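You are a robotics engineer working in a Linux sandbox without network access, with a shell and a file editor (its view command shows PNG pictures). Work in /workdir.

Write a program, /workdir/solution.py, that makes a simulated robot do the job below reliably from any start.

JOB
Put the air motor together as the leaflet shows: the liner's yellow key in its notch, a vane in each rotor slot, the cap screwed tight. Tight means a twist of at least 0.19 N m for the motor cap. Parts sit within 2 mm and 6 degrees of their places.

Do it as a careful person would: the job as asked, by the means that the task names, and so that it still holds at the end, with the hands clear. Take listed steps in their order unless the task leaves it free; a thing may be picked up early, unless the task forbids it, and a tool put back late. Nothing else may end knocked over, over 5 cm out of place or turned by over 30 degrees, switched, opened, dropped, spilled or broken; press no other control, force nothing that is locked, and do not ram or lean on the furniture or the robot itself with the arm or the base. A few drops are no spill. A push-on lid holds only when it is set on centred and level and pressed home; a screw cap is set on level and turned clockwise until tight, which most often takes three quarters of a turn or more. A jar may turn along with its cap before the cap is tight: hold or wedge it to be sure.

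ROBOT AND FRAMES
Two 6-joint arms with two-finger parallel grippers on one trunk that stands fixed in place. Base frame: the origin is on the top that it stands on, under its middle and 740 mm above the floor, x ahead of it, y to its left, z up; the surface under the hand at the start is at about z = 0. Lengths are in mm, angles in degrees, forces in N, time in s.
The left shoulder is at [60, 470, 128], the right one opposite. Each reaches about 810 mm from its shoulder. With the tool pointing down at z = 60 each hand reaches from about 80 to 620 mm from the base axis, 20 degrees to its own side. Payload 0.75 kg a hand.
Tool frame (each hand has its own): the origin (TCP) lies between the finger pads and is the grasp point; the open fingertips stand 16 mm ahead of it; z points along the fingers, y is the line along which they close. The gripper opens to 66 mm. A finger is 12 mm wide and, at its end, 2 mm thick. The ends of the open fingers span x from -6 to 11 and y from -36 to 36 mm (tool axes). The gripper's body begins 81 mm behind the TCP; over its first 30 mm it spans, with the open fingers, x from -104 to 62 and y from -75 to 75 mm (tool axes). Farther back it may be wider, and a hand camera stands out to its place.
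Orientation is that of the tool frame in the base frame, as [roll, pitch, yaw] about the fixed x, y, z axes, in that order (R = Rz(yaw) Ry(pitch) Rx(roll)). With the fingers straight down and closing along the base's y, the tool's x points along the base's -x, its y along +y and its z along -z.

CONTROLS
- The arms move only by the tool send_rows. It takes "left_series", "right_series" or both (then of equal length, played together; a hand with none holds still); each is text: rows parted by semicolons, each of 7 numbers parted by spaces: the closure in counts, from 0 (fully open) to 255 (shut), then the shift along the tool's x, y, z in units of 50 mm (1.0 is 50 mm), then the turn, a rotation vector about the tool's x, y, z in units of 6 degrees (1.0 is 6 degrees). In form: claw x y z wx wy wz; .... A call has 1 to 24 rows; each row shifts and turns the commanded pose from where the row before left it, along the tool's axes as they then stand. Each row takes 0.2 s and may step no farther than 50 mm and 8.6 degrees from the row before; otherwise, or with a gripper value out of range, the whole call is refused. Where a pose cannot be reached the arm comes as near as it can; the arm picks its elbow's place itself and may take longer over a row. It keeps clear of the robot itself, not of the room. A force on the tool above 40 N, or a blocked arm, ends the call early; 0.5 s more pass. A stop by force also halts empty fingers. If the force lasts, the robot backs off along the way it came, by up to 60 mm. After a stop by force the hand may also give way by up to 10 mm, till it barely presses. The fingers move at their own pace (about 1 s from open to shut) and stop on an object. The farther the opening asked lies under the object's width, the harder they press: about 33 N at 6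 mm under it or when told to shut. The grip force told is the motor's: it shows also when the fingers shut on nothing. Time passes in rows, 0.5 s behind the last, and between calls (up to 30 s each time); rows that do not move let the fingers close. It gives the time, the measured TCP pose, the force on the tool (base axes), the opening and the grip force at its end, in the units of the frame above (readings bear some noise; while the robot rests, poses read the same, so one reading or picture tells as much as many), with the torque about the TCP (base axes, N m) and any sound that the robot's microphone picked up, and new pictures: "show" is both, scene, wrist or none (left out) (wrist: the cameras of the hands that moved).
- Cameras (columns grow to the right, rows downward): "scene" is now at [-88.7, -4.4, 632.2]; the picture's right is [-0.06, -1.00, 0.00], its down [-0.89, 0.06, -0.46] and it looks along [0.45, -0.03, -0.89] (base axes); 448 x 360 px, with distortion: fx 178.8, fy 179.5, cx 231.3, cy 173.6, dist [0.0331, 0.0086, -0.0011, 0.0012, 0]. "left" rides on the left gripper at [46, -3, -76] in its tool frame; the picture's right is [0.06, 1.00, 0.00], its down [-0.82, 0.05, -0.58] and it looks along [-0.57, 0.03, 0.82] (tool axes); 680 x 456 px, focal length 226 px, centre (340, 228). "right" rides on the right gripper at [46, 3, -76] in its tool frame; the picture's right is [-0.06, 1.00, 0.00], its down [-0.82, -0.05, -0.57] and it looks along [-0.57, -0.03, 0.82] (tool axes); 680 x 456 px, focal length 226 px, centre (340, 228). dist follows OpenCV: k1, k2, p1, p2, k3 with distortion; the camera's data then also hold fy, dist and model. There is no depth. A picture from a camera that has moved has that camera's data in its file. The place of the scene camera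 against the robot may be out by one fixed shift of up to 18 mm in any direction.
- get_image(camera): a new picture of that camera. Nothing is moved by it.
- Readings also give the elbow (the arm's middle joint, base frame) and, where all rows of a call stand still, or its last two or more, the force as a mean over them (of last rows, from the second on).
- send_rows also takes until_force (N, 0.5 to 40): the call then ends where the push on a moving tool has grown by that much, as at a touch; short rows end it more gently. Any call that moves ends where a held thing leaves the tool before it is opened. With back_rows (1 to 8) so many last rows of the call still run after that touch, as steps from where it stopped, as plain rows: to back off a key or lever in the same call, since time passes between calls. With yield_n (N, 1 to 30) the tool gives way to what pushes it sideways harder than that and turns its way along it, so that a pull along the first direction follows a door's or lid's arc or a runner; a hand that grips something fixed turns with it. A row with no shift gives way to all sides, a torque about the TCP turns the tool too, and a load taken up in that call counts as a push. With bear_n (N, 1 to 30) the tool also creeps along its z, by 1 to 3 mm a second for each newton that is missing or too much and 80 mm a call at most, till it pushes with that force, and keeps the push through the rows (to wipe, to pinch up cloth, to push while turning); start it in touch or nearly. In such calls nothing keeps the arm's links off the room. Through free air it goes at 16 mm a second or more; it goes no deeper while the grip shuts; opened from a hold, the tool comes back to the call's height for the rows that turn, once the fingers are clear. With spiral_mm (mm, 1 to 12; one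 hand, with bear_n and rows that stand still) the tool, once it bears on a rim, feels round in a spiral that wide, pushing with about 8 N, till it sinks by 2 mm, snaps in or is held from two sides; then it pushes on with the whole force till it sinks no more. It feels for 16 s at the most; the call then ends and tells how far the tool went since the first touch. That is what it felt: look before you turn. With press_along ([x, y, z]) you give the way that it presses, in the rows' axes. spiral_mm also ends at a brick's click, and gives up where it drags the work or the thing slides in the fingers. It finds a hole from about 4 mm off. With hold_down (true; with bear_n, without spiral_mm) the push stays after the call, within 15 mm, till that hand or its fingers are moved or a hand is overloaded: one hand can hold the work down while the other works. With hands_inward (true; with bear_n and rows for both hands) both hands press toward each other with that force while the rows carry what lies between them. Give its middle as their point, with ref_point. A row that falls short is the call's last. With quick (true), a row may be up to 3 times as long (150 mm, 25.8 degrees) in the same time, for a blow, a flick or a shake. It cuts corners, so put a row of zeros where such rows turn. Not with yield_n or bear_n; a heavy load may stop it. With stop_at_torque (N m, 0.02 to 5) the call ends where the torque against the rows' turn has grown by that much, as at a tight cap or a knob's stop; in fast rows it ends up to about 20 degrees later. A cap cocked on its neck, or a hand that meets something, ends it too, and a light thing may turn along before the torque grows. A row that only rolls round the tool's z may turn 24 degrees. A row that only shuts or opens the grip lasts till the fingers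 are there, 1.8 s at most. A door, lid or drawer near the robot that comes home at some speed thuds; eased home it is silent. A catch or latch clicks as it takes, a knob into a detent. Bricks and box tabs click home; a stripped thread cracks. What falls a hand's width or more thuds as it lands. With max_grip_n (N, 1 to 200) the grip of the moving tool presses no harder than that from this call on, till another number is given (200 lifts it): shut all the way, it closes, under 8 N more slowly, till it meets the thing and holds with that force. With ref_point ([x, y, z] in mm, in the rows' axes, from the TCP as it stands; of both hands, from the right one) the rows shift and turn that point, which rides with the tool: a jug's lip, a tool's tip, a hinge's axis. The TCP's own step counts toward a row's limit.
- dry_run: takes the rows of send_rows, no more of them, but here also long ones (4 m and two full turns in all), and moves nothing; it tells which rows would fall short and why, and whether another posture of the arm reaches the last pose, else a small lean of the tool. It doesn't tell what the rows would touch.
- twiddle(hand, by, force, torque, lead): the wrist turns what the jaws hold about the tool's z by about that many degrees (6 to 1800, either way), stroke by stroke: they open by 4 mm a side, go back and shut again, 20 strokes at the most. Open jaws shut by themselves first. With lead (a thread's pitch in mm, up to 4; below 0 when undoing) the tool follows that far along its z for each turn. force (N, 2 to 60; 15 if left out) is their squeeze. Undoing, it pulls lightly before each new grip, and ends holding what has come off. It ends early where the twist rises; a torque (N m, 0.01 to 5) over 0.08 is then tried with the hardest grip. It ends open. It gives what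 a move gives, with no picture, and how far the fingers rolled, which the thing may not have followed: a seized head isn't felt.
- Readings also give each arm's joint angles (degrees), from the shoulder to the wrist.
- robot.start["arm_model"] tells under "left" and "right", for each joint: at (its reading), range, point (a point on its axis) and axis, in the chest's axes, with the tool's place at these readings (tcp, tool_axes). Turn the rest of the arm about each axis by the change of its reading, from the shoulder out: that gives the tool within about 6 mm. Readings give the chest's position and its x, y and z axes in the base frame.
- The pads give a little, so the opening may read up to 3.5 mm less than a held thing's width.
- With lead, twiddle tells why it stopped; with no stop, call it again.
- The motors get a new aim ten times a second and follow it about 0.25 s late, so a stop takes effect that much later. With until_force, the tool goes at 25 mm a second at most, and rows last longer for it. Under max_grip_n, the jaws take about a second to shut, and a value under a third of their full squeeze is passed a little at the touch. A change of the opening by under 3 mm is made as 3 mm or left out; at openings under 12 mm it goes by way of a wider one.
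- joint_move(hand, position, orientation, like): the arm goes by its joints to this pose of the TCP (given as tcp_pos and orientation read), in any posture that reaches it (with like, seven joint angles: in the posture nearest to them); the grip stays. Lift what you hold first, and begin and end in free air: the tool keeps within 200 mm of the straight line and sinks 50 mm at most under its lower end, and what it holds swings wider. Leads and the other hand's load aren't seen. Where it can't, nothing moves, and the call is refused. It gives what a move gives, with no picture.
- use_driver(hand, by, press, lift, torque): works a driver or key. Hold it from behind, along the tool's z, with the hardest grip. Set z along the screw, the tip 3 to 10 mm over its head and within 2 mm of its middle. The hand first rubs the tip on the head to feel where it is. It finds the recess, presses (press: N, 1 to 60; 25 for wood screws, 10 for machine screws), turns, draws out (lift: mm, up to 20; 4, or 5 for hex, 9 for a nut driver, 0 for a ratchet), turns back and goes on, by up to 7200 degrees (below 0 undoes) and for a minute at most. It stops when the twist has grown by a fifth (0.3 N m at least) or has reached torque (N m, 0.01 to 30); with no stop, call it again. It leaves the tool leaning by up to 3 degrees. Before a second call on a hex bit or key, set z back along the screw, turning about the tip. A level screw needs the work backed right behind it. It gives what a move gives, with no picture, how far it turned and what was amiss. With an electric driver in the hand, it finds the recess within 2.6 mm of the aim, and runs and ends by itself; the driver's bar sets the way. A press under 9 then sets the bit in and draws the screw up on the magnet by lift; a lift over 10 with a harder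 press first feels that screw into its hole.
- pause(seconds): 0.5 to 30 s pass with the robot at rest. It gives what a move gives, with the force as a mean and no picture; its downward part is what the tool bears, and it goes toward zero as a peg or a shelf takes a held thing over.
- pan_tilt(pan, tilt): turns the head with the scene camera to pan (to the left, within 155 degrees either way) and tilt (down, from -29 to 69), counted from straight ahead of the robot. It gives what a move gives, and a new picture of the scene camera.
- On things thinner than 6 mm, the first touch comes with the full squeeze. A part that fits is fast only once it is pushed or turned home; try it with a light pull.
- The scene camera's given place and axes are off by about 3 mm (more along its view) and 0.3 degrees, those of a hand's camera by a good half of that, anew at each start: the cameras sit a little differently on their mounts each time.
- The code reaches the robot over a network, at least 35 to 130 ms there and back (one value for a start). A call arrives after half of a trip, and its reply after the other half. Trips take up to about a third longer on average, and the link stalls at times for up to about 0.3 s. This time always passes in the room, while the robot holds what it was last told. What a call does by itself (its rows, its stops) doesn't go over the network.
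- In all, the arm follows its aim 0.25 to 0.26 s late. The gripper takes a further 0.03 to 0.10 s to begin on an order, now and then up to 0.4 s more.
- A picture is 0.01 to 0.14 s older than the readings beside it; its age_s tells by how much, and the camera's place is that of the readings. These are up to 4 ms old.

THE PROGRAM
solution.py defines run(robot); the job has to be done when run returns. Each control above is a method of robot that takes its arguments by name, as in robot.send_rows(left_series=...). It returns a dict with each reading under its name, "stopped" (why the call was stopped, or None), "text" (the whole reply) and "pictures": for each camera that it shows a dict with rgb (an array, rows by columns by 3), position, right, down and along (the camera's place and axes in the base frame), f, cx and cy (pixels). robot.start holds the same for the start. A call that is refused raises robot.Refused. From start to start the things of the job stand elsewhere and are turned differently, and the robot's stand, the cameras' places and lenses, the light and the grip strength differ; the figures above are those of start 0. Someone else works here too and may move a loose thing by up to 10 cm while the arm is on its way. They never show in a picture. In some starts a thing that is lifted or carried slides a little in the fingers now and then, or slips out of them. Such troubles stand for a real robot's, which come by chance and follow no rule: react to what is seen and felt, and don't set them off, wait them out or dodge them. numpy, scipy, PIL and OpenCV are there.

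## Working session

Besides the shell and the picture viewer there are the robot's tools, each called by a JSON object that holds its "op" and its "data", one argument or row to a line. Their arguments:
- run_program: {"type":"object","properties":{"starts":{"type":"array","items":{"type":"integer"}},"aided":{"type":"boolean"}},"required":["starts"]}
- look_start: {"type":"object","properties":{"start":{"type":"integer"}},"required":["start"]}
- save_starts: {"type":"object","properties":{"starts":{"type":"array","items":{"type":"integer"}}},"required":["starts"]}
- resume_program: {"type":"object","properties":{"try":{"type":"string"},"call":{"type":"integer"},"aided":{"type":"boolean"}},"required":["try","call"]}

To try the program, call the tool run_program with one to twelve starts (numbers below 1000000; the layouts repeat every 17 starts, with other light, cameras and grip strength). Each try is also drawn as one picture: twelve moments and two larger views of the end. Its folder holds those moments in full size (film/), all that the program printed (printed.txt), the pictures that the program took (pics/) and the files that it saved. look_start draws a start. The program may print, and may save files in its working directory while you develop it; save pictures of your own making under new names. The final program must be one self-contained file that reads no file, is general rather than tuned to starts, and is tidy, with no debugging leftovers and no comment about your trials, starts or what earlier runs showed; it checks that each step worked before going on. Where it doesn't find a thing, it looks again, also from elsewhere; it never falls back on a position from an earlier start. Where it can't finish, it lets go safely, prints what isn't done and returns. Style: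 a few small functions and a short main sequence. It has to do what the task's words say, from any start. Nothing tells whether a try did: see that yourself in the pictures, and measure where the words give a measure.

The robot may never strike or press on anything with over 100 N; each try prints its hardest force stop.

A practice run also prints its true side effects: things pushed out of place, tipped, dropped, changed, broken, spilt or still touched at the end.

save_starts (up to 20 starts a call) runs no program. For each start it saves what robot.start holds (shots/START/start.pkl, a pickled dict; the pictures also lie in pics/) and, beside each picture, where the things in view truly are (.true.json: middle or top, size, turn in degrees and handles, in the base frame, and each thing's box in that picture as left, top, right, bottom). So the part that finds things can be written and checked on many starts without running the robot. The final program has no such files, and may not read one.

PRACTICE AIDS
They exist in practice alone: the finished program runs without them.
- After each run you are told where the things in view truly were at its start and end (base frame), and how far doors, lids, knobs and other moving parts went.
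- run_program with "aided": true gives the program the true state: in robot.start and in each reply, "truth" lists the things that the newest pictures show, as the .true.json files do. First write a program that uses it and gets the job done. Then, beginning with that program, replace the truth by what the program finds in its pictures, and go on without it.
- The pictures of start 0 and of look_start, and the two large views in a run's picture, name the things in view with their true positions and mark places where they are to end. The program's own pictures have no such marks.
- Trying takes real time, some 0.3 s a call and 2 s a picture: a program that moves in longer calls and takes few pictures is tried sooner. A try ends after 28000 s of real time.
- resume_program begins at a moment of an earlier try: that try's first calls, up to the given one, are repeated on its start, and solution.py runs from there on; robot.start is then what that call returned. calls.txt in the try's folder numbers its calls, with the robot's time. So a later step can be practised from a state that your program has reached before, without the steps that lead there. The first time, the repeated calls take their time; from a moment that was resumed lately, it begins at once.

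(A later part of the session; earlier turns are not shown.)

```bash
cd /workdir; cat src/20_see.py src/30_shapes.py
```

```text
# ------------------------------------------------------------------ seeing

GREY, TINT, RED = 0, 1, 2  # a picture's channels: brightness (the table's is 1), blue - red, red - green
FAR_FIT = 6, 5, 4, 3, 2, 1.5, 1.5  # how far off, in pixels, edges are sought in each round of a fit
Shape = namedtuple("Shape", "name edges tubes boxes rests width hold top", defaults=[None] * 4)
Fit = namedtuple("Fit", "pose share firmness")


class View:
    """A picture, white-balanced and free of distortion, with the pose of its camera."""

    def __init__(self, picture, pose, white):
        self.pose, self.eye = pose, pose[:3, 3]
        self.focus = np.array([picture["f"], picture.get("fy", picture["f"])])
        self.centre = np.array([picture["cx"], picture["cy"]]) - 0.5
        rgb = picture["rgb"].astype(np.float32) / np.float32(white)
        if "dist" in picture:
            lens = np.vstack([np.column_stack([np.diag(self.focus), self.centre]), [0, 0, 1]])
            rgb = cv2.undistort(rgb, lens, np.array(picture["dist"], float))
        red, green, blue = np.moveaxis(rgb, -1, 0)
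        self.image = cv2.GaussianBlur(np.dstack([rgb.mean(2), blue - red, red - green]), (0, 0), 0.6)
        self.free = np.pad(np.ones(np.subtract(rgb.shape[:2], 8), np.uint8), 4)

    def project(self, points):
        seen = (points - self.eye) @ self.pose[:3, :3]
        return seen[..., :2] / np.maximum(seen[..., 2:], 1) * self.focus + self.centre

    def cover(self, outline, margin):
        """Leaves out the part of the picture inside this outline in space."""
        corners = np.int32(np.clip(self.project(outline), -5000, 5000))
        cv2.fillPoly(self.free, [corners], 0)
        cv2.polylines(self.free, [corners], True, 0, 2 * margin + 1)

    def pixels(self, spots):
        """Rows and columns of the pixels at these spots, kept inside the picture."""
        whole = np.clip(np.rint(spots), 0, np.array(self.free.shape[::-1]) - 1).astype(int)
        return whole[..., 1], whole[..., 0]

    def normals(self, points, tangents):
        """Where edge points show, and the direction across the edge there."""
        spots = self.project(points)
        along = self.project(points + 0.1 * tangents) - spots
        along /= norm(along, axis=-1, keepdims=True) + 1e-9
        return spots, np.stack([-along[..., 1], along[..., 0]], -1)

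    def seek(self, spots, normals, kinds, reach):
        """How far along each normal the picture's edge lies, and how strong it is."""
        steps = np.arange(-reach - 1, reach + 1.01, 0.5)
        line = spots[:, None] + steps[:, None] * normals[:, None]
        beside = normals[:, None, ::-1] * [1, -1]
        profile = sum(cv2.remap(self.image, np.float32(line + k * beside), None, cv2.INTER_CUBIC) for k in (-1, 0, 1))
        each = np.arange(len(spots))
        profile = profile[each, :, kinds[:, 0].astype(int)] / 3
        slope, steps = profile[:, 2:] - profile[:, :-2], steps[2:-2]
        slope = np.where(kinds[:, 1:] == 0, np.abs(slope), slope * kinds[:, 1:])
        before, at, after = slope[:, :-2], slope[:, 1:-1], slope[:, 2:]
        peaks = np.maximum(at, 0) * (at >= before) * (at >= after)
        best = each, np.argmax(peaks * np.exp(-0.5 * (steps / reach) ** 2), 1)
        fine = 0.25 * (before - after)[best] / np.minimum((before - 2 * at + after)[best], -1e-6)
        return steps[best[1]] + np.clip(fine, -0.5, 0.5), peaks[best]

    @lru_cache(maxsize=8)
    def slopes(self, blur):
        """The direction of the picture's slope where it has an edge, fading to zero where it has none."""
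        image = cv2.GaussianBlur(self.image, (0, 0), blur)
        slope = np.stack([cv2.Sobel(image, -1, 1, 0), cv2.Sobel(image, -1, 0, 1)], -1) * blur / 8
        return slope / np.sqrt((slope ** 2).sum(-1, keepdims=True) + 0.03 ** 2) * self.free[..., None, None]


def edge(points, tangents, kind):
    """Rows of point, tangent and kind. The kind is a channel and the sign of its step on crossing
    the edge to the right of the tangent, as seen by the camera; 0 stands for either sign."""
    return np.column_stack([points, np.broadcast_to(tangents, points.shape), np.tile(kind, (len(points), 1))])


def moved(rows, pose):
    return np.column_stack([carry(pose, rows[:, :3]), rows[:, 3:6] @ pose[:3, :3].T, rows[:, 6:]])


def line(a, b, kind, count=12):
    a, b = np.array(a, float), np.array(b, float)
    return edge(np.linspace(a, b, count + 2)[1:-1], (b - a) / norm(b - a), kind)


def outline(corners, kind, count=12):
    return np.vstack([line(a, b, kind, count) for a, b in zip(corners, np.roll(corners, -1, 0))])


def rectangle(x, y, z, kind, count=16):
    return outline([(x, y, z), (-x, y, z), (-x, -y, z), (x, -y, z)], kind, count)


def ring(eye, radius, z, kind, half=0, x=0.0):
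    """A circle, or its half near to (1) or far from (-1) the eye. Its kind counts outward."""
    angle = np.linspace(0, 2 * np.pi, int(16 + 2 * radius), endpoint=False)
    out = np.column_stack([np.cos(angle), np.sin(angle), 0 * angle])
    points = out * radius + [x, 0, z]
    rows = edge(points, np.cross([0, 0, np.sign(eye[2] - z)], out), kind)
    return rows[half * ((eye - points) * out).sum(1) >= 0]


def flanks(eye, radius, bottom, top, kind):
    """The two sides of a cylinder's silhouette. Their kind counts outward."""
    spread = np.arccos(min(1, radius / np.hypot(*eye[:2])))
    (x, y), (u, v) = [radius * np.array([np.cos(a), np.sin(a)]) for a in np.arctan2(eye[1], eye[0]) + [spread, -spread]]
    count = int(spread * (top - bottom) / 3)
    return np.vstack([line((x, y, bottom), (x, y, top), kind, count), line((u, v, top), (u, v, bottom), kind, count)])


def cuboid(eye, xs, ys, zs, kind, pace=1.5):
    """The silhouette of a box. Its kind counts outward."""
    corners = np.stack(np.meshgrid(xs, ys, zs), -1).reshape(-1, 3)
    rays = corners - eye
    outermost = (np.cross(rays[:, None], rays) @ rays.T).max(2) + np.eye(8) < 1e-4
    return np.vstack([line(a, b, kind, int(norm(b - a) / pace)) for a, b in corners[np.argwhere(outermost)]])


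def inside(shape, points, margin):
    """Which points, given in the shape's frame, lie in it or within the margin of it."""
    x, y, z = np.moveaxis(points, -1, 0)
    hit = np.zeros(x.shape, bool)
    for bore, radius, bottom, top in shape.tubes:
        distance = np.hypot(x, y)
        hit |= (distance > bore - margin) & (distance < radius + margin) & (z > bottom - margin) & (z < top + margin)
    for length, width, bottom, top in shape.boxes:
        hit |= (np.abs(x) < length + margin) & (np.abs(y) < width + margin) & (z > bottom - margin) & (z < top + margin)
    return hit


def visible_edges(shape, pose, view, others, every=1):
    """The shape's edges, in its frame, that neither it nor the other things hide."""
    rows = shape.edges(carry(inv(pose), view.eye[None])[0])[::every]
    points = carry(pose, rows[:, :3])
    rays = view.eye - points
    rays = points[:, None] + (rays / norm(rays, axis=1, keepdims=True))[:, None] * np.arange(1.5, 110, 1.5)[:, None]
    hidden = inside(shape, carry(inv(pose), rays), -0.3)
    for other, place in others:
        if norm((place - pose)[:2, 3]) < 60 + 2 * max(max(solid[:2]) for solid in other.tubes + other.boxes):
            hidden[:, 1:] |= inside(other, carry(inv(place), rays[:, 1:]), 0.3)
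    return rows[~hidden.any(1)]


def search(shape, guesses, shifts, view, blur, others=()):
    """How well the shape's edges show at each guess (rows) under each shift (columns), up to 1."""
    slopes, scores = view.slopes(blur), []
    for guess in guesses:
        rows = visible_edges(shape, guess, view, others, 2)
        points = carry(guess, rows[:, :3])
        normals = view.normals(points, rows[:, 3:6] @ guess[:3, :3].T)[1]
        at = view.pixels(view.project(points + shifts[:, None]))
        slope = slopes[(*at, rows[:, 6].astype(int))]
        across = (slope * normals).sum(-1)
        match = np.where(rows[:, 7] == 0, 2 * across ** 2 - (slope ** 2).sum(-1), across * rows[:, 7])
        scores.append(match.sum(1) / (0.7 * view.free[at].sum(1) + 0.3 * len(rows) + 1))
    return np.array(scores)


def doubt(across, height=0.0, tip=0.0, yaw=0.0):
    """Steps by which a pose may be off, in mm and degrees."""
    return np.diag([across, across, height, tip * DEG, tip * DEG, yaw * DEG])


def grid(reach, step, heights=(0,)):
    line = np.arange(-round(reach / step), round(reach / step) + 1) * step
    return np.stack(np.meshgrid(line, line, heights), -1).reshape(-1, 3)


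def matches(shape, guesses, shifts, views, blur, others=()):
    """The score and pose of each guess at its best shift, the best first."""
    scores = np.mean([search(shape, guesses, shifts, view, blur, others) for view in views], 0)
    return [(scores[k].max(), shift(*shifts[scores[k].argmax()]) @ guesses[k]) for k in np.argsort(-scores.max(1))]


def best_match(*arguments):
    return matches(*arguments)[0]


def fit(shape, pose, views, doubt, others=(), reaches=(4, 3, 2, 1.5, 1.5), expected=None):
    """Draws a pose onto the edges in the pictures. The rows of doubt are the steps by which the
    expected pose may be off. Gives the pose, the share of its edges found, and how firmly."""
    expected = pose if expected is None else expected
    prior = inv(doubt.T @ doubt + np.diag([1e-3] * 3 + [1e-7] * 3))
    for reach in reaches:
        firmness, pull, found = np.zeros((6, 6)), prior @ gap(expected, pose), [[False] * 3]
        for view in views:
            rows = visible_edges(shape, pose, view, others)
            rows = rows[view.free[view.pixels(view.project(carry(pose, rows[:, :3])))] > 0]
            if not len(rows):
                continue
            spots, normals = view.normals(carry(pose, rows[:, :3]), rows[:, 3:6] @ pose[:3, :3].T)
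            offset, strength = view.seek(spots, normals, rows[:, 6:], reach)
            moved = [view.project(carry(nudged(pose, step), rows[:, :3])) - spots for step in np.eye(6) * 1e-4]
            slope = (np.array(moved) * normals).sum(-1) / 1e-4
            weight = strength ** 2 / (strength ** 2 + 0.04 ** 2) / (1 + (3 * offset / reach) ** 2)
            firmness += (slope * weight) @ slope.T
            pull += slope @ (weight * offset)
            found.append((strength > 0.025) & (np.abs(offset) < 0.9))
        pose = nudged(pose, np.linalg.solve(firmness + prior, pull))
    return Fit(pose, np.concatenate(found).mean(), firmness)


# ------------------------------------------------------------------ the things

BLUE, WARM, BROWN, DARK, EITHER = (TINT, -1), (TINT, 1), (RED, -1), (GREY, 1), (GREY, 0)  # inside an edge
NOT_BLUE = WARM
ECCENTRIC = 1.6  # the liner's bore lies off its middle, away from the key
QUARTERS = turn(2, np.arange(4) * 90 * DEG)
FLOOR, RIM, LINER_TOP, CAP_ON, CAP_HOME = 62.1, 75.0, 96.1, 72.0, 67.7  # heights in the housing


def housing_edges(eye):
    body = np.vstack([ring(eye, 29.1, 33.5, BLUE), flanks(eye, 29, 32, 62, BLUE), ring(eye, 29.3, 61.7, BLUE, -1),
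                      ring(eye, 26.05, RIM, BLUE, -1), ring(eye, 23.75, RIM, NOT_BLUE, 1),
                      ring(eye, 22.7, FLOOR, NOT_BLUE, -1), ring(eye, 5.05, 61.7, DARK)])
    at_notch = (body[:, 0] < -15) & (np.abs(body[:, 1]) < 7) & (body[:, 2] > 60)
    return np.vstack([rectangle(44.7, 74.5, 9.2, EITHER), moved(rectangle(36.9, 41.1, 32.5, EITHER), shift(-0.5)),
                      body[~at_notch]])


def slot_edges(eye):
    """The dark slot along x: its lips down the rotor's side, and its bevelled mouth at the end in view."""
    up = np.sign(eye[2] - 26.5)
    rows = []
    for side in (1, -1):
        if eye[0] > 17 + 0.15 * abs(eye[1]):
            rows.append(line(*[(16.95, side * 1.7, 41.5), (16.95, side * 1.7, 11.5)][::-side], DARK, 14))
        height = up * (eye[2] - 26.5) - 16.5
        shows = height > 1.7 * (side * eye[1] - 2.7)
        for half, z, kind in [(1.7, 15, DARK), (2.7, 16.7, EITHER)] if shows else [(2.7, 16.7, DARK)]:
            ends = [(x, side * half, 26.5 + up * z) for x in (7, 17)]
            rows.append(line(*ends[::-int(side * up)], kind, 6))
    return np.vstack(rows)


def rotor_edges(eye):
    rims = np.vstack([ring(eye, 17, 43.2, EITHER), ring(eye, 17, 9.8, EITHER)])
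    slots = [moved(slot_edges(eye @ quarter[:3, :3]), quarter) for quarter in QUARTERS]
    return np.vstack([rims[np.abs(rims[:, :2]).min(1) > 3], flanks(eye, 17, 10, 43, EITHER), *slots,
                      flanks(eye, 3.95, 43, 52, EITHER), flanks(eye, 3.95, 1, 10, EITHER),
                      ring(eye, 2.9, 53, EITHER), ring(eye, 2.9, 0, EITHER)])


def key_edges(eye):
    return cuboid(eye, (-25.8, -22.7), (-3.5, 3.5), (0.9, 13), WARM, 0.7)


def liner_edges(eye):
    body = np.vstack([ring(eye, 23.1, 33.3, DARK, -1), ring(eye, 22.8, 0, DARK, 1), flanks(eye, 22.8, 0, 34, DARK),
                      ring(eye, 19.75, 32.3, DARK, -1, ECCENTRIC), ring(eye, 19.7, 34, EITHER, 1, ECCENTRIC)])
    at_key = (body[:, 0] < -20) & (np.abs(body[:, 1]) < 5) & (body[:, 2] < 13)
    return np.vstack([body[~at_key], key_edges(eye)])


def plate_edges(eye):
    return np.vstack([ring(eye, 22.7, 9.6, WARM, -1), ring(eye, 22.4, 0, WARM, 1), flanks(eye, 22.65, 0, 10, WARM),
                      ring(eye, 11.1, 10.1, BLUE)])


def cap_edges(eye):
    return np.vstack([ring(eye, 29.15, 43, BLUE, -1), ring(eye, 29.35, 0.7, BLUE, 1), flanks(eye, 29.35, 0, 43, BLUE),
                      ring(eye, 7.95, 43.4, EITHER)])


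def vane_edges(eye):
    return cuboid(eye, (-4.85, 4.85), (-1.4, 1.4), (0, 33), BROWN, 0.7)


def block_edges(eye):
    return rectangle(25, 105, 15, (GREY, -1), 30)


def finger_edges(width):
    rows = []
    for side in (1, -1):
        far, near = np.array([-1.6, side * width / 2, 15.5]), np.array([8.3, side * width / 2, 15.5])
        for a, b in ((far + [-16.3, side * 4.5, -45], far), (far, near),
                     (near + [0, side * 1.9, 0], near + [4.8, side * 12.6, -24])):
            rows.append(line(*(a, b)[::-side], DARK))
    return np.vstack(rows)


def finger_outline(width, side):
    corners = [(8.6, 0, 16), (-1.3, 0, 16), (-24, 5, -50), (-20, 4, -75), (10, 300, -75), (18, 300, -35), (14, 12, -12)]
    return (np.array(corners) + [0, width / 2, 0]) * [1, side, 1]


def spins(step, span=360):
    return turn(2, np.arange(0, span, step) * DEG)


def toppled(angle, height, span):
    """The ways in which the rotor may lie, or lean on its stub and rim."""
    return (shift(z=height) @ spins(15, span)[:, None] @ turn(1, angle * DEG) @ spins(15, 90) @ shift(z=-26.5)).reshape(-1, 4, 4)


MAST = Shape("mast", None, [(-1, 51, 0, 100), (-1, 35, 0, 700)], [])
HOUSING = Shape("housing", housing_edges, [(-1, 29, 0, FLOOR), (23.7, 26, FLOOR, RIM)], [(45, 75, 0, 9), (37, 41, 0, 32)])
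BLOCK = Shape("vane block", block_edges, [], [(25, 105, 0, 15)], spins(4, 180))
ROTOR = Shape("rotor", rotor_edges, [(-1, 17, 11.3, 41.7), (-1, 4, 0, 53)], [],
              np.vstack([spins(10, 90), toppled(35.5, 23.4, 360), toppled(90, 17, 180)]), 34, 31, 43)
LINER = Shape("liner", liner_edges, [(20.5, 22.8, 0, 34)], [], spins(10), 45.6, 21, 34)
KEY = Shape("key", key_edges, LINER.tubes, [])
VANE = Shape("vane", vane_edges, [], [(5, 1.5, 0, 33)], None, 3, 24, 33)
PLATE = Shape("end plate", plate_edges, [(5, 22.7, 0, 10)], [], spins(360), 45.4, 3, 10)
CAP = Shape("cap", cap_edges, [(7.8, 29.3, 0, 43)], [], spins(360), 58.6, 28, 43)
```

```bash
cd /workdir; cat src/40_calib.py src/45_survey.py src/50_plan.py
```

```text
# ------------------------------------------------------------------ calibration

BIAS_DOUBT = np.r_[np.array([0.6, 0.5, 0.4, 3, 3, 3]) * DEG, [0.5] * 3, [0.2 * DEG] * 3]
SIGHTS = (0, 20, 130), (50, 25, 90), (-50, 25, 90), (80, 10, 70), (0, 0, 70), (-80, 10, 70)  # turn, lean, distance


def hover(arm, pose):
    """The pose raised above all things on the table, and drawn in as far as the arm needs."""
    inward = np.append(arm.shoulder[:2] - pose[:2, 3], 0)
    moves = np.outer(np.arange(0, 200, 10), inward / norm(inward)) + [0, 0, max(195 - pose[2, 3], 0)]
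    poses = shift(*moves.T) @ pose
    return poses[np.argmax(within_limits(arm.solve(poses)))]


def rise(arm):
    here = arm.tool(arm.aim)
    if here[2, 3] < 190:
        arm.slide((hover(arm, here) - here)[:3, 3], 20)


def park(arm):
    """Up, and out of the way."""
    rest = arm.solve(shift(300, 420 * arm.sign, 270) @ downward(0))
    if norm(rest - arm.aim) > 10 * DEG:
        rise(arm)
        arm.swing(rest)


def scene_view(robot, offset=(0, 0, 0)):
    picture = robot.get_image(camera="scene")["pictures"]["scene"]
    return View(picture, shift(*offset) @ camera_pose(picture), np.median(picture["rgb"][100:200, 140:300], (0, 1)))


def adjust(arms, housing):
    """Sets the arms' biases, and gives the housing's pose, that best explain all sightings of it."""
    def errors(values):
        pose, parts = nudged(housing, [*values[:2], 0, 0, 0, values[2]]), [values[:3] / [30, 30, 0.1]]
        for arm, bias in zip(arms, values[3:].reshape(2, -1)):
            parts += [weight @ gap(arm.camera(q, bias) @ seen, pose) for q, seen, weight in arm.sightings]
            parts.append(bias / BIAS_DOUBT)
        return np.concatenate(parts)

    values = least_squares(errors, np.r_[0, 0, 0, arms[0].bias, arms[1].bias], x_scale="jac").x
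    arms[0].bias, arms[1].bias = values[3:].reshape(2, -1)
    return nudged(housing, [*values[:2], 0, 0, 0, values[2]])


def bearing(arm, point):
    return np.arctan2(point[1] - arm.shoulder[1], point[0] - arm.shoulder[0])


def viewpoints(arm, point, yaw, lean, distance):
    """Joint angles for looking at a point from one side, with the hand ever more stretched out."""
    stretch = turn(2, bearing(arm, point)) @ turn(1, -np.arange(0, 45, 5) * DEG)
    q = arm.solve(shift(*point) @ stretch @ downward(yaw * DEG, lean * DEG) @ shift(z=-distance))
    return q[within_limits(q)]


def sight_housing(arm, housing, *side):
    """Looks at the housing from one side and notes where the camera saw it."""
    q = viewpoints(arm, [*housing[:2, 3], 60], *side)
    if not len(q):
        return
    arm.swing(q[0])
    view = arm.look()
    yaws, reach = ((0,), 24) if arm.sightings else ((-12, -6, 0, 6, 12), 48)
    guesses = housing @ turn(2, np.array(yaws) * DEG)
    pose = best_match(HOUSING, guesses, grid(reach, 3, (-20, -10, 0, 10, 20)), [view], 2.5)[1]
    seen = fit(HOUSING, pose, [view], doubt(10, 10, 4, 6), reaches=(8, 8, 6, 4, 3, 2, 1.5, 1.5))
    if seen.share > 0.6:
        spread = inv(seen.firmness) + doubt(0.1, 0.1, 0.05, 0.05) ** 2
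        arm.sightings.append((arm.joints(), inv(view.pose) @ seen.pose, np.linalg.cholesky(inv(spread)).T))


def calibrate(bench):
    """Finds the housing, and learns from it how far each arm's readings and the scene camera are off."""
    arms = bench.arms
    for arm in arms:
        park(arm)
        arm.sightings = []
    guesses = [shift(x, y) @ turn(2, yaw * DEG) for x in (150, 250, 350, 450) for y in (-200, -100, 0, 100, 200)
               for yaw in (-20, 0, 20)]
    housing = first = best_match(HOUSING, guesses, grid(50, 4), [scene_view(bench.robot)], 1.0)[1]
    for arm in arms:
        for sight in SIGHTS:
            sight_housing(arm, housing, *sight)
            housing = adjust(arms, housing)
        park(arm)
        if len(arm.sightings) < 3:
            raise Trouble("the housing was not found")
    bench.housing.pose, bench.scene_offset = housing, (housing - first)[:3, 3]


# ------------------------------------------------------------------ survey

CELL = 4.0
CELLS = np.stack(np.meshgrid(np.arange(-200, 760, CELL), np.arange(-720, 720, CELL), 0, indexing="ij"), -1)[:, :, 0]
IN_REACH = (norm(np.abs(CELLS) - [60, 400, 0], axis=-1) < 640) & (np.abs(CELLS[..., 1]) < 630) & (CELLS[..., 0] > -100)
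LOOKOUTS = (400, 0), (270, 0), (140, 0), (140, -25)  # the hand's x and lean
POCKETS = shift(0, np.array([-89, -53.5, -18, 18, 53.5, 89]), 4)  # where vanes may stand in their block


class Thing:
    """Something on the table. It has no pose while it is missing, and an arm while it is held."""

    def __init__(self, shape, pose=None):
        self.shape, self.pose = shape, pose
        self.arm = self.held = self.taken_from = None
        self.misses = []  # where it was looked for in vain

    def __iter__(self):
        return iter((self.shape, self.pose))


class Bench:
    """The arms, and all that is known about the table."""

    def __init__(self, robot):
        self.robot, self.arms = robot, [Arm(robot, "left"), Arm(robot, "right")]
        self.mast, self.housing, self.scene_offset = Thing(MAST, np.eye(4)), Thing(HOUSING), None
        self.rotor, self.liner, self.plate, self.cap, self.block = map(Thing, (ROTOR, LINER, PLATE, CAP, BLOCK))
        self.vanes, self.fitted = [Thing(VANE) for _ in range(4)], []
        self.parts = [self.rotor, self.liner, *self.vanes, self.plate, self.cap]
        self.heights = np.zeros(CELLS.shape[:2])

    def things(self, *without):
        return [thing for thing in (self.mast, self.housing, self.block, *self.parts)
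                if thing.pose is not None and thing.arm is None and thing not in without]

    def nearest_arm(self, point):
        return min(self.arms, key=lambda arm: norm(arm.shoulder[:2] - point[:2]))

    def loose(self, things):
        return [thing for thing in things if thing not in self.fitted and thing.arm is None]

    def clutter(self, points):
        """How high unknown things may stand under these points."""
        cell = np.clip((points - CELLS[0, 0])[..., :2] // CELL, 0, np.subtract(self.heights.shape, 1)).astype(int)
        return self.heights[cell[..., 0], cell[..., 1]]


def bare_table(view):
    """The largest smooth, grey patch in a picture."""
    slope = np.hypot(cv2.Sobel(view.image, -1, 1, 0), cv2.Sobel(view.image, -1, 0, 1)) / 8
    rough = norm(slope, axis=-1) / (cv2.GaussianBlur(view.image[..., GREY], (0, 0), 2) + 0.3)
    grey = (view.image[..., GREY] > 0.45) & (np.abs(view.image[..., TINT:]).max(-1) < 0.2) & (view.free > 0)
    smooth = np.uint8(grey & (rough < 0.008 + 3 * np.percentile(rough[grey], 30)))
    smooth = cv2.morphologyEx(smooth, cv2.MORPH_OPEN, np.ones((3, 3)))
    _, labels, stats, _ = cv2.connectedComponentsWithStats(smooth, connectivity=4)
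    return labels == 1 + stats[1:, cv2.CC_STAT_AREA].argmax()


def covered_cells(views):
    """Where no picture shows the bare table: at its level, and a little above it."""
    levels = CELLS + np.array([[0, 0, 2], [0, 0, 24]])[:, None, None]
    return ~np.any([bare_table(view)[view.pixels(view.project(levels))] for view in views], 0)


def depth(cells):
    """How far each of these cells lies from the nearest that is not one of them."""
    return distance_transform_edt(cells) * CELL


def footprints(things, margin):
    return np.any([inside(shape, carry(inv(pose), CELLS + [0, 0, z]), margin) for shape, pose in things for z in (5, 25)], 0)


def islands(covered):
    """The middles of the small patches in which the table is covered, and how much is covered around each."""
    around = cv2.GaussianBlur(np.float32(covered), (0, 0), 40 / CELL)
    deep, spots = depth(covered) * (depth(depth(covered) < 55) > 68) * (around < 0.6) * IN_REACH, []
    while deep.max() > 11:
        cell = np.unravel_index(deep.argmax(), deep.shape)
        spots.append((CELLS[cell], around[cell]))
        deep[norm(CELLS - CELLS[cell], axis=-1) < 15 + deep.max()] = 0
    return spots


def nearest_views(views, spot):
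    clear = [view for view in views if view.free[view.pixels(view.project(spot + grid(25, 25, (20,))))].all()]
    return sorted(clear or views, key=lambda view: norm(view.eye - spot))[:2]


def pick_out(bench, thing, covered, views):
    """Where a thing is: as it was last seen, or else at the patch that looks most like it."""
    shape, others = thing.shape, bench.things(thing)
    if thing.pose is not None:
        score, pose = best_match(shape, [thing.pose], grid(8, 2), nearest_views(views, thing.pose[:3, 3]), 1.2, others)
        trace('still', shape.name, round(score, 2))
        if score > 0.6:
            return pose
    best, found, shifts = 0 if shape is ROTOR else 0.15, None, grid(45 if shape is BLOCK else 21, 3)
    for spot, around in islands(covered):
        score, pose = best_match(shape, shift(*spot) @ shape.rests, shifts, nearest_views(views, spot), 1.2, others)
        if shape is ROTOR:
            score += 0.15 - 0.6 * around
            trace('     ', spot, round(score, 2), round(around, 2))
        score -= 0.12 * sum(norm((miss - spot)[:2]) < 35 for miss in thing.misses)
        if score > best:
            best, found = score, pose
    trace('pick_out', shape.name, round(best, 2), *([] if found is None else [found[:3, 3], round(heading(found) / DEG), round(tilt(found) / DEG)]))
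    return found


def count_vanes(bench, views):
    """Notes in which pockets of the block the loose vanes stand."""
    matches = []
    if bench.block.pose is not None:
        near = nearest_views(views, bench.block.pose[:3, 3])
        bench.block.pose = fit(BLOCK, bench.block.pose, near, doubt(5, 1, 0.3, 4), bench.things(bench.block)).pose
        matches = [best_match(VANE, [pose], grid(3, 1), nearest_views(views, pose[:3, 3]), 0.8, [bench.block])
                   for pose in bench.block.pose @ POCKETS]
        trace('vanes', np.array([m[0] for m in matches]))
    poses = [pose for score, pose in sorted(matches, key=lambda match: -match[0]) if score > 0.15]
    for vane in bench.loose(bench.vanes):
        vane.pose = poses.pop(0) if poses else None


def read_table(bench, scene, views):
    """Finds the loose things in these pictures, and takes whatever else is there for an obstacle."""
    low, high = covered_cells([scene, *views])
    covered = (low | high) & ~footprints([bench.mast, bench.housing], 12)
    for thing in bench.loose([bench.cap, bench.plate, bench.block, bench.liner, bench.rotor]):
        thing.pose = pick_out(bench, thing, covered, views)
        if thing.pose is not None:
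            covered &= ~footprints([thing], 12)
    count_vanes(bench, views)
    unknown = depth(depth(low & ~footprints(bench.things(), 20)) < 14) < 14
    bench.heights = np.minimum(45 + 1.5 * depth(unknown), 280) * unknown


def survey(bench):
    """Looks over the whole table with both hands."""
    views = []
    for arm in bench.arms:
        park(arm)
    for arm in bench.arms:
        for x, back in LOOKOUTS:
            arm.swing(arm.solve(shift(x, 230 * arm.sign, 290) @ downward(0, back * DEG)))
            views.append(arm.look())
        park(arm)
    read_table(bench, scene_view(bench.robot, bench.scene_offset), views)


def all_in_place(bench):
    """Whether the scene camera still shows the loose things where they were."""
    view = scene_view(bench.robot, bench.scene_offset)
    scores = [0 if thing.pose is None else best_match(thing.shape, [thing.pose], grid(12, 2), [view], 0.8, bench.things(thing))[0]
              for thing in bench.loose([bench.cap, bench.plate, bench.block, bench.liner])]
    trace('in place', np.array(scores))
    return min(scores) > 0.55


# ------------------------------------------------------------------ planning

PAD = shift(3.5, 0, 15)  # where the fingertips touch, in the tool's frame
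RUN_UP, NEAR = (1.2, 4.3, 4.6), (0.35, 1.2, 2.2)  # degrees that base, shoulder and elbow still have to go
AWKWARD = 10  # an effort above which a part is first moved to a better spot
HANDY = (np.abs(norm(np.abs(CELLS) - [60, 470, 0], axis=-1) - 370) < 110) & (np.abs(CELLS[..., 1]) < 400) & (CELLS[..., 0] > 130)
Plan = namedtuple("Plan", "effort arm pose grip")


def middle(thing):
    return carry(thing.pose, np.array([[0, 0, 26.5 * (thing.shape is ROTOR)]]))[0] * [1, 1, 0]


def hand_points(width):
    """Points on the fingers and points on the gripper's body."""
    back = np.array([0, 7, 15, 25, 40, 60])
    fingers = [np.column_stack([x, side * y, 16 - back]) for side in (1, -1)
               for x in (-1.5 - 0.36 * back, 3.5 + 0 * back, 8.5 + 0.2 * back)
               for y in (width / 2 + 0.1 * back, width / 2 + 2 + 0.445 * back)]
    face = np.stack(np.meshgrid(np.linspace(-104, 62, 8), np.linspace(-75, 75, 7), -81), -1).reshape(-1, 3)
    return np.vstack(fingers), np.vstack([face, face[::3] - [0, 0, 35]])


def collides(bench, points, margin, without):
    hit = points[..., 2] < bench.clutter(points) + margin - 3
    for thing in bench.things():
        if thing not in without:
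            hit |= inside(thing.shape, carry(inv(thing.pose), points), margin)
    return hit.any(-1)


def crowding(bench, arm, q, width, without):
    """A cost for each posture: zero with room to spare, infinite where the arm would hit something."""
    elbow, wrist, tool = arm.links(q + arm.bias[:6])
    fingers, body = (carry(tool, points) for points in hand_points(width))
    limb = np.concatenate([np.linspace(a[:, :3, 3], b[:, :3, 3], 5, axis=1) for a, b in
                           ((elbow, wrist), (wrist, tool @ shift(z=-130)))], 1)
    cost = np.zeros(len(q))
    for room, price in ((0, np.inf), (3, 3), (8, 1)):
        hit = collides(bench, body, 8 + 2 * room, without) | collides(bench, limb, 45 + 2 * room, without)
        cost[hit | collides(bench, fingers + [0, 0, room], 1.5 + room, without)] += price
    return cost


def effort(bench, arm, poses, width, without):
    """What it costs to bring the tool down to each of these poses."""
    flat = poses.reshape(-1, 4, 4)
    q, raised = arm.solve(flat), arm.solve(shift(z=60) @ flat)
    able = within_limits(q, 4 * DEG) & within_limits(raised) & (flat[:, 2, 2] < -0.5) & (np.abs(flat[:, 2, 1]) < 0.15)
    cost = np.full(len(flat), np.inf)
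    lean, stretch = np.arccos(-flat[able, 2, 2].clip(-1, 1)), np.maximum(62 * DEG - (q + raised)[able, 2] / 2, 0)
    cost[able] = (lean / (25 * DEG)) ** 2 + (stretch / (15 * DEG)) ** 2 + (q[able, 5] / (200 * DEG)) ** 2
    cost[able] += crowding(bench, arm, q[able], width, without)
    return cost.reshape(poses.shape[:-2])


def detour(arm, poses):
    """A small cost for poses that lie far from where the arm is."""
    return 0.5 * np.fmin(norm(arm.solve(poses) - arm.aim, axis=-1), 1)


def opening(shape):
    return min(shape.width + 20, OPEN)


def grips(shape, pose):
    """Poses of the tool on a part, closing level where the part is now, and what speaks against each."""
    uphill = np.arctan2(pose[2, 1], pose[2, 0]) if tilt(pose) > 10 * DEG else 0
    yaws = np.array([0, np.pi]) if shape is VANE else uphill + np.arange(0, 360, 15) * DEG
    yaws, leans = (values.ravel() for values in np.meshgrid(yaws, np.arange(-90, 91, 5) * DEG))
    deeper = 8 * np.abs(np.sin(leans)) * (shape is ROTOR)
    hold = shape.hold + deeper * np.cos(leans) + 5 * np.abs(np.sin(leans)) * (shape is PLATE)
    hidden = np.minimum((wrapped(yaws) / (55 * DEG)) ** 4, 12) * (shape is LINER) + (leans < -7 * DEG) * (shape is VANE)
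    return shift(z=hold) @ downward(yaws, leans) @ shift(z=deeper) @ inv(PAD), hidden


def plan(bench, thing, start, goals):
    """The best hand and grip for taking a thing from a start to one of the poses that goals(start) gives."""
    best = Plan(np.inf, None, start, None)
    flipped = [start @ shift(z=53) @ turn(0, np.pi)] if thing.shape is ROTOR else []
    for arm in bench.arms:
        for pose in [start, *flipped]:
            options, cost = grips(thing.shape, pose)
            cost = cost + effort(bench, arm, pose @ options, opening(thing.shape), [thing]) + detour(arm, pose @ options)
            for k in np.argsort(cost)[:150]:
                if cost[k] < best.effort:
                    total = cost[k] + goal_effort(bench, arm, thing, goals(pose) @ options[k]).min()
                    if total < best.effort:
                        best = Plan(total, arm, pose, options[k])
    return best


def goal_effort(bench, arm, thing, poses):
    return effort(bench, arm, poses, thing.shape.width + 10, [thing, *bench.fitted])


def best_goal(bench, thing, goals):
    """The one of these poses to which the held part is brought most easily."""
    tools = goals @ inv(thing.held)
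    costs = goal_effort(bench, thing.arm, thing, tools) + detour(thing.arm, tools)
    if np.isinf(costs.min()):
        raise Trouble(f"the {thing.shape.name} can't be put down as it is held")
    return goals[costs.argmin()]


def stopovers(bench, thing, goals):
    """Moves across the table to roomy spots from which the part is more easily taken to its goals."""
    room, moves = depth(~footprints(bench.things(thing), 0) & (bench.heights == 0)) * HANDY, []
    for _ in range(4):
        spot = CELLS[np.unravel_index(room.argmax(), room.shape)]
        room[norm(CELLS - spot, axis=-1) < 120] = 0
        moves.extend(shift(*spot) @ spins(30) @ shift(*-middle(thing)))
    efforts = np.array([plan(bench, thing, move @ thing.pose, goals).effort for move in moves])
    trace(' stopovers', efforts.reshape(4, -1).min(1), np.array(moves)[::12] @ [*middle(thing), 1])
    return np.array(moves)[efforts <= efforts.min() + 0.7]


def travel(bench, arm, goal):
    """Up, across and down to a pose, with the other arm out of the way."""
    park(bench.arms[arm is bench.arms[0]])
    if norm(gap(goal, arm.tool(arm.aim)) * [1, 1, 0, 100, 100, 100]) > 30:
        rise(arm)
        way = np.linspace(arm.aim, arm.solve(hover(arm, goal)), 12)
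        if np.isinf(crowding(bench, arm, way, arm.width(), []).sum()):
            arm.swing(arm.solve(shift(280, 250 * arm.sign, 270) @ downward(-40 * DEG * arm.sign)))
        arm.swing(way[-1])
    arm.swing(arm.solve(goal))


def run_down(arm, gate, point):
    """By way of the run-up to a pose, with all big joints turning one way."""
    arm.swing(arm.solve(arm.backed(gate, RUN_UP)))
    arm.slide((arm.backed(gate, NEAR) - arm.tool(arm.aim))[:3, 3], 14)
    return arm.ease(gate, point)
```

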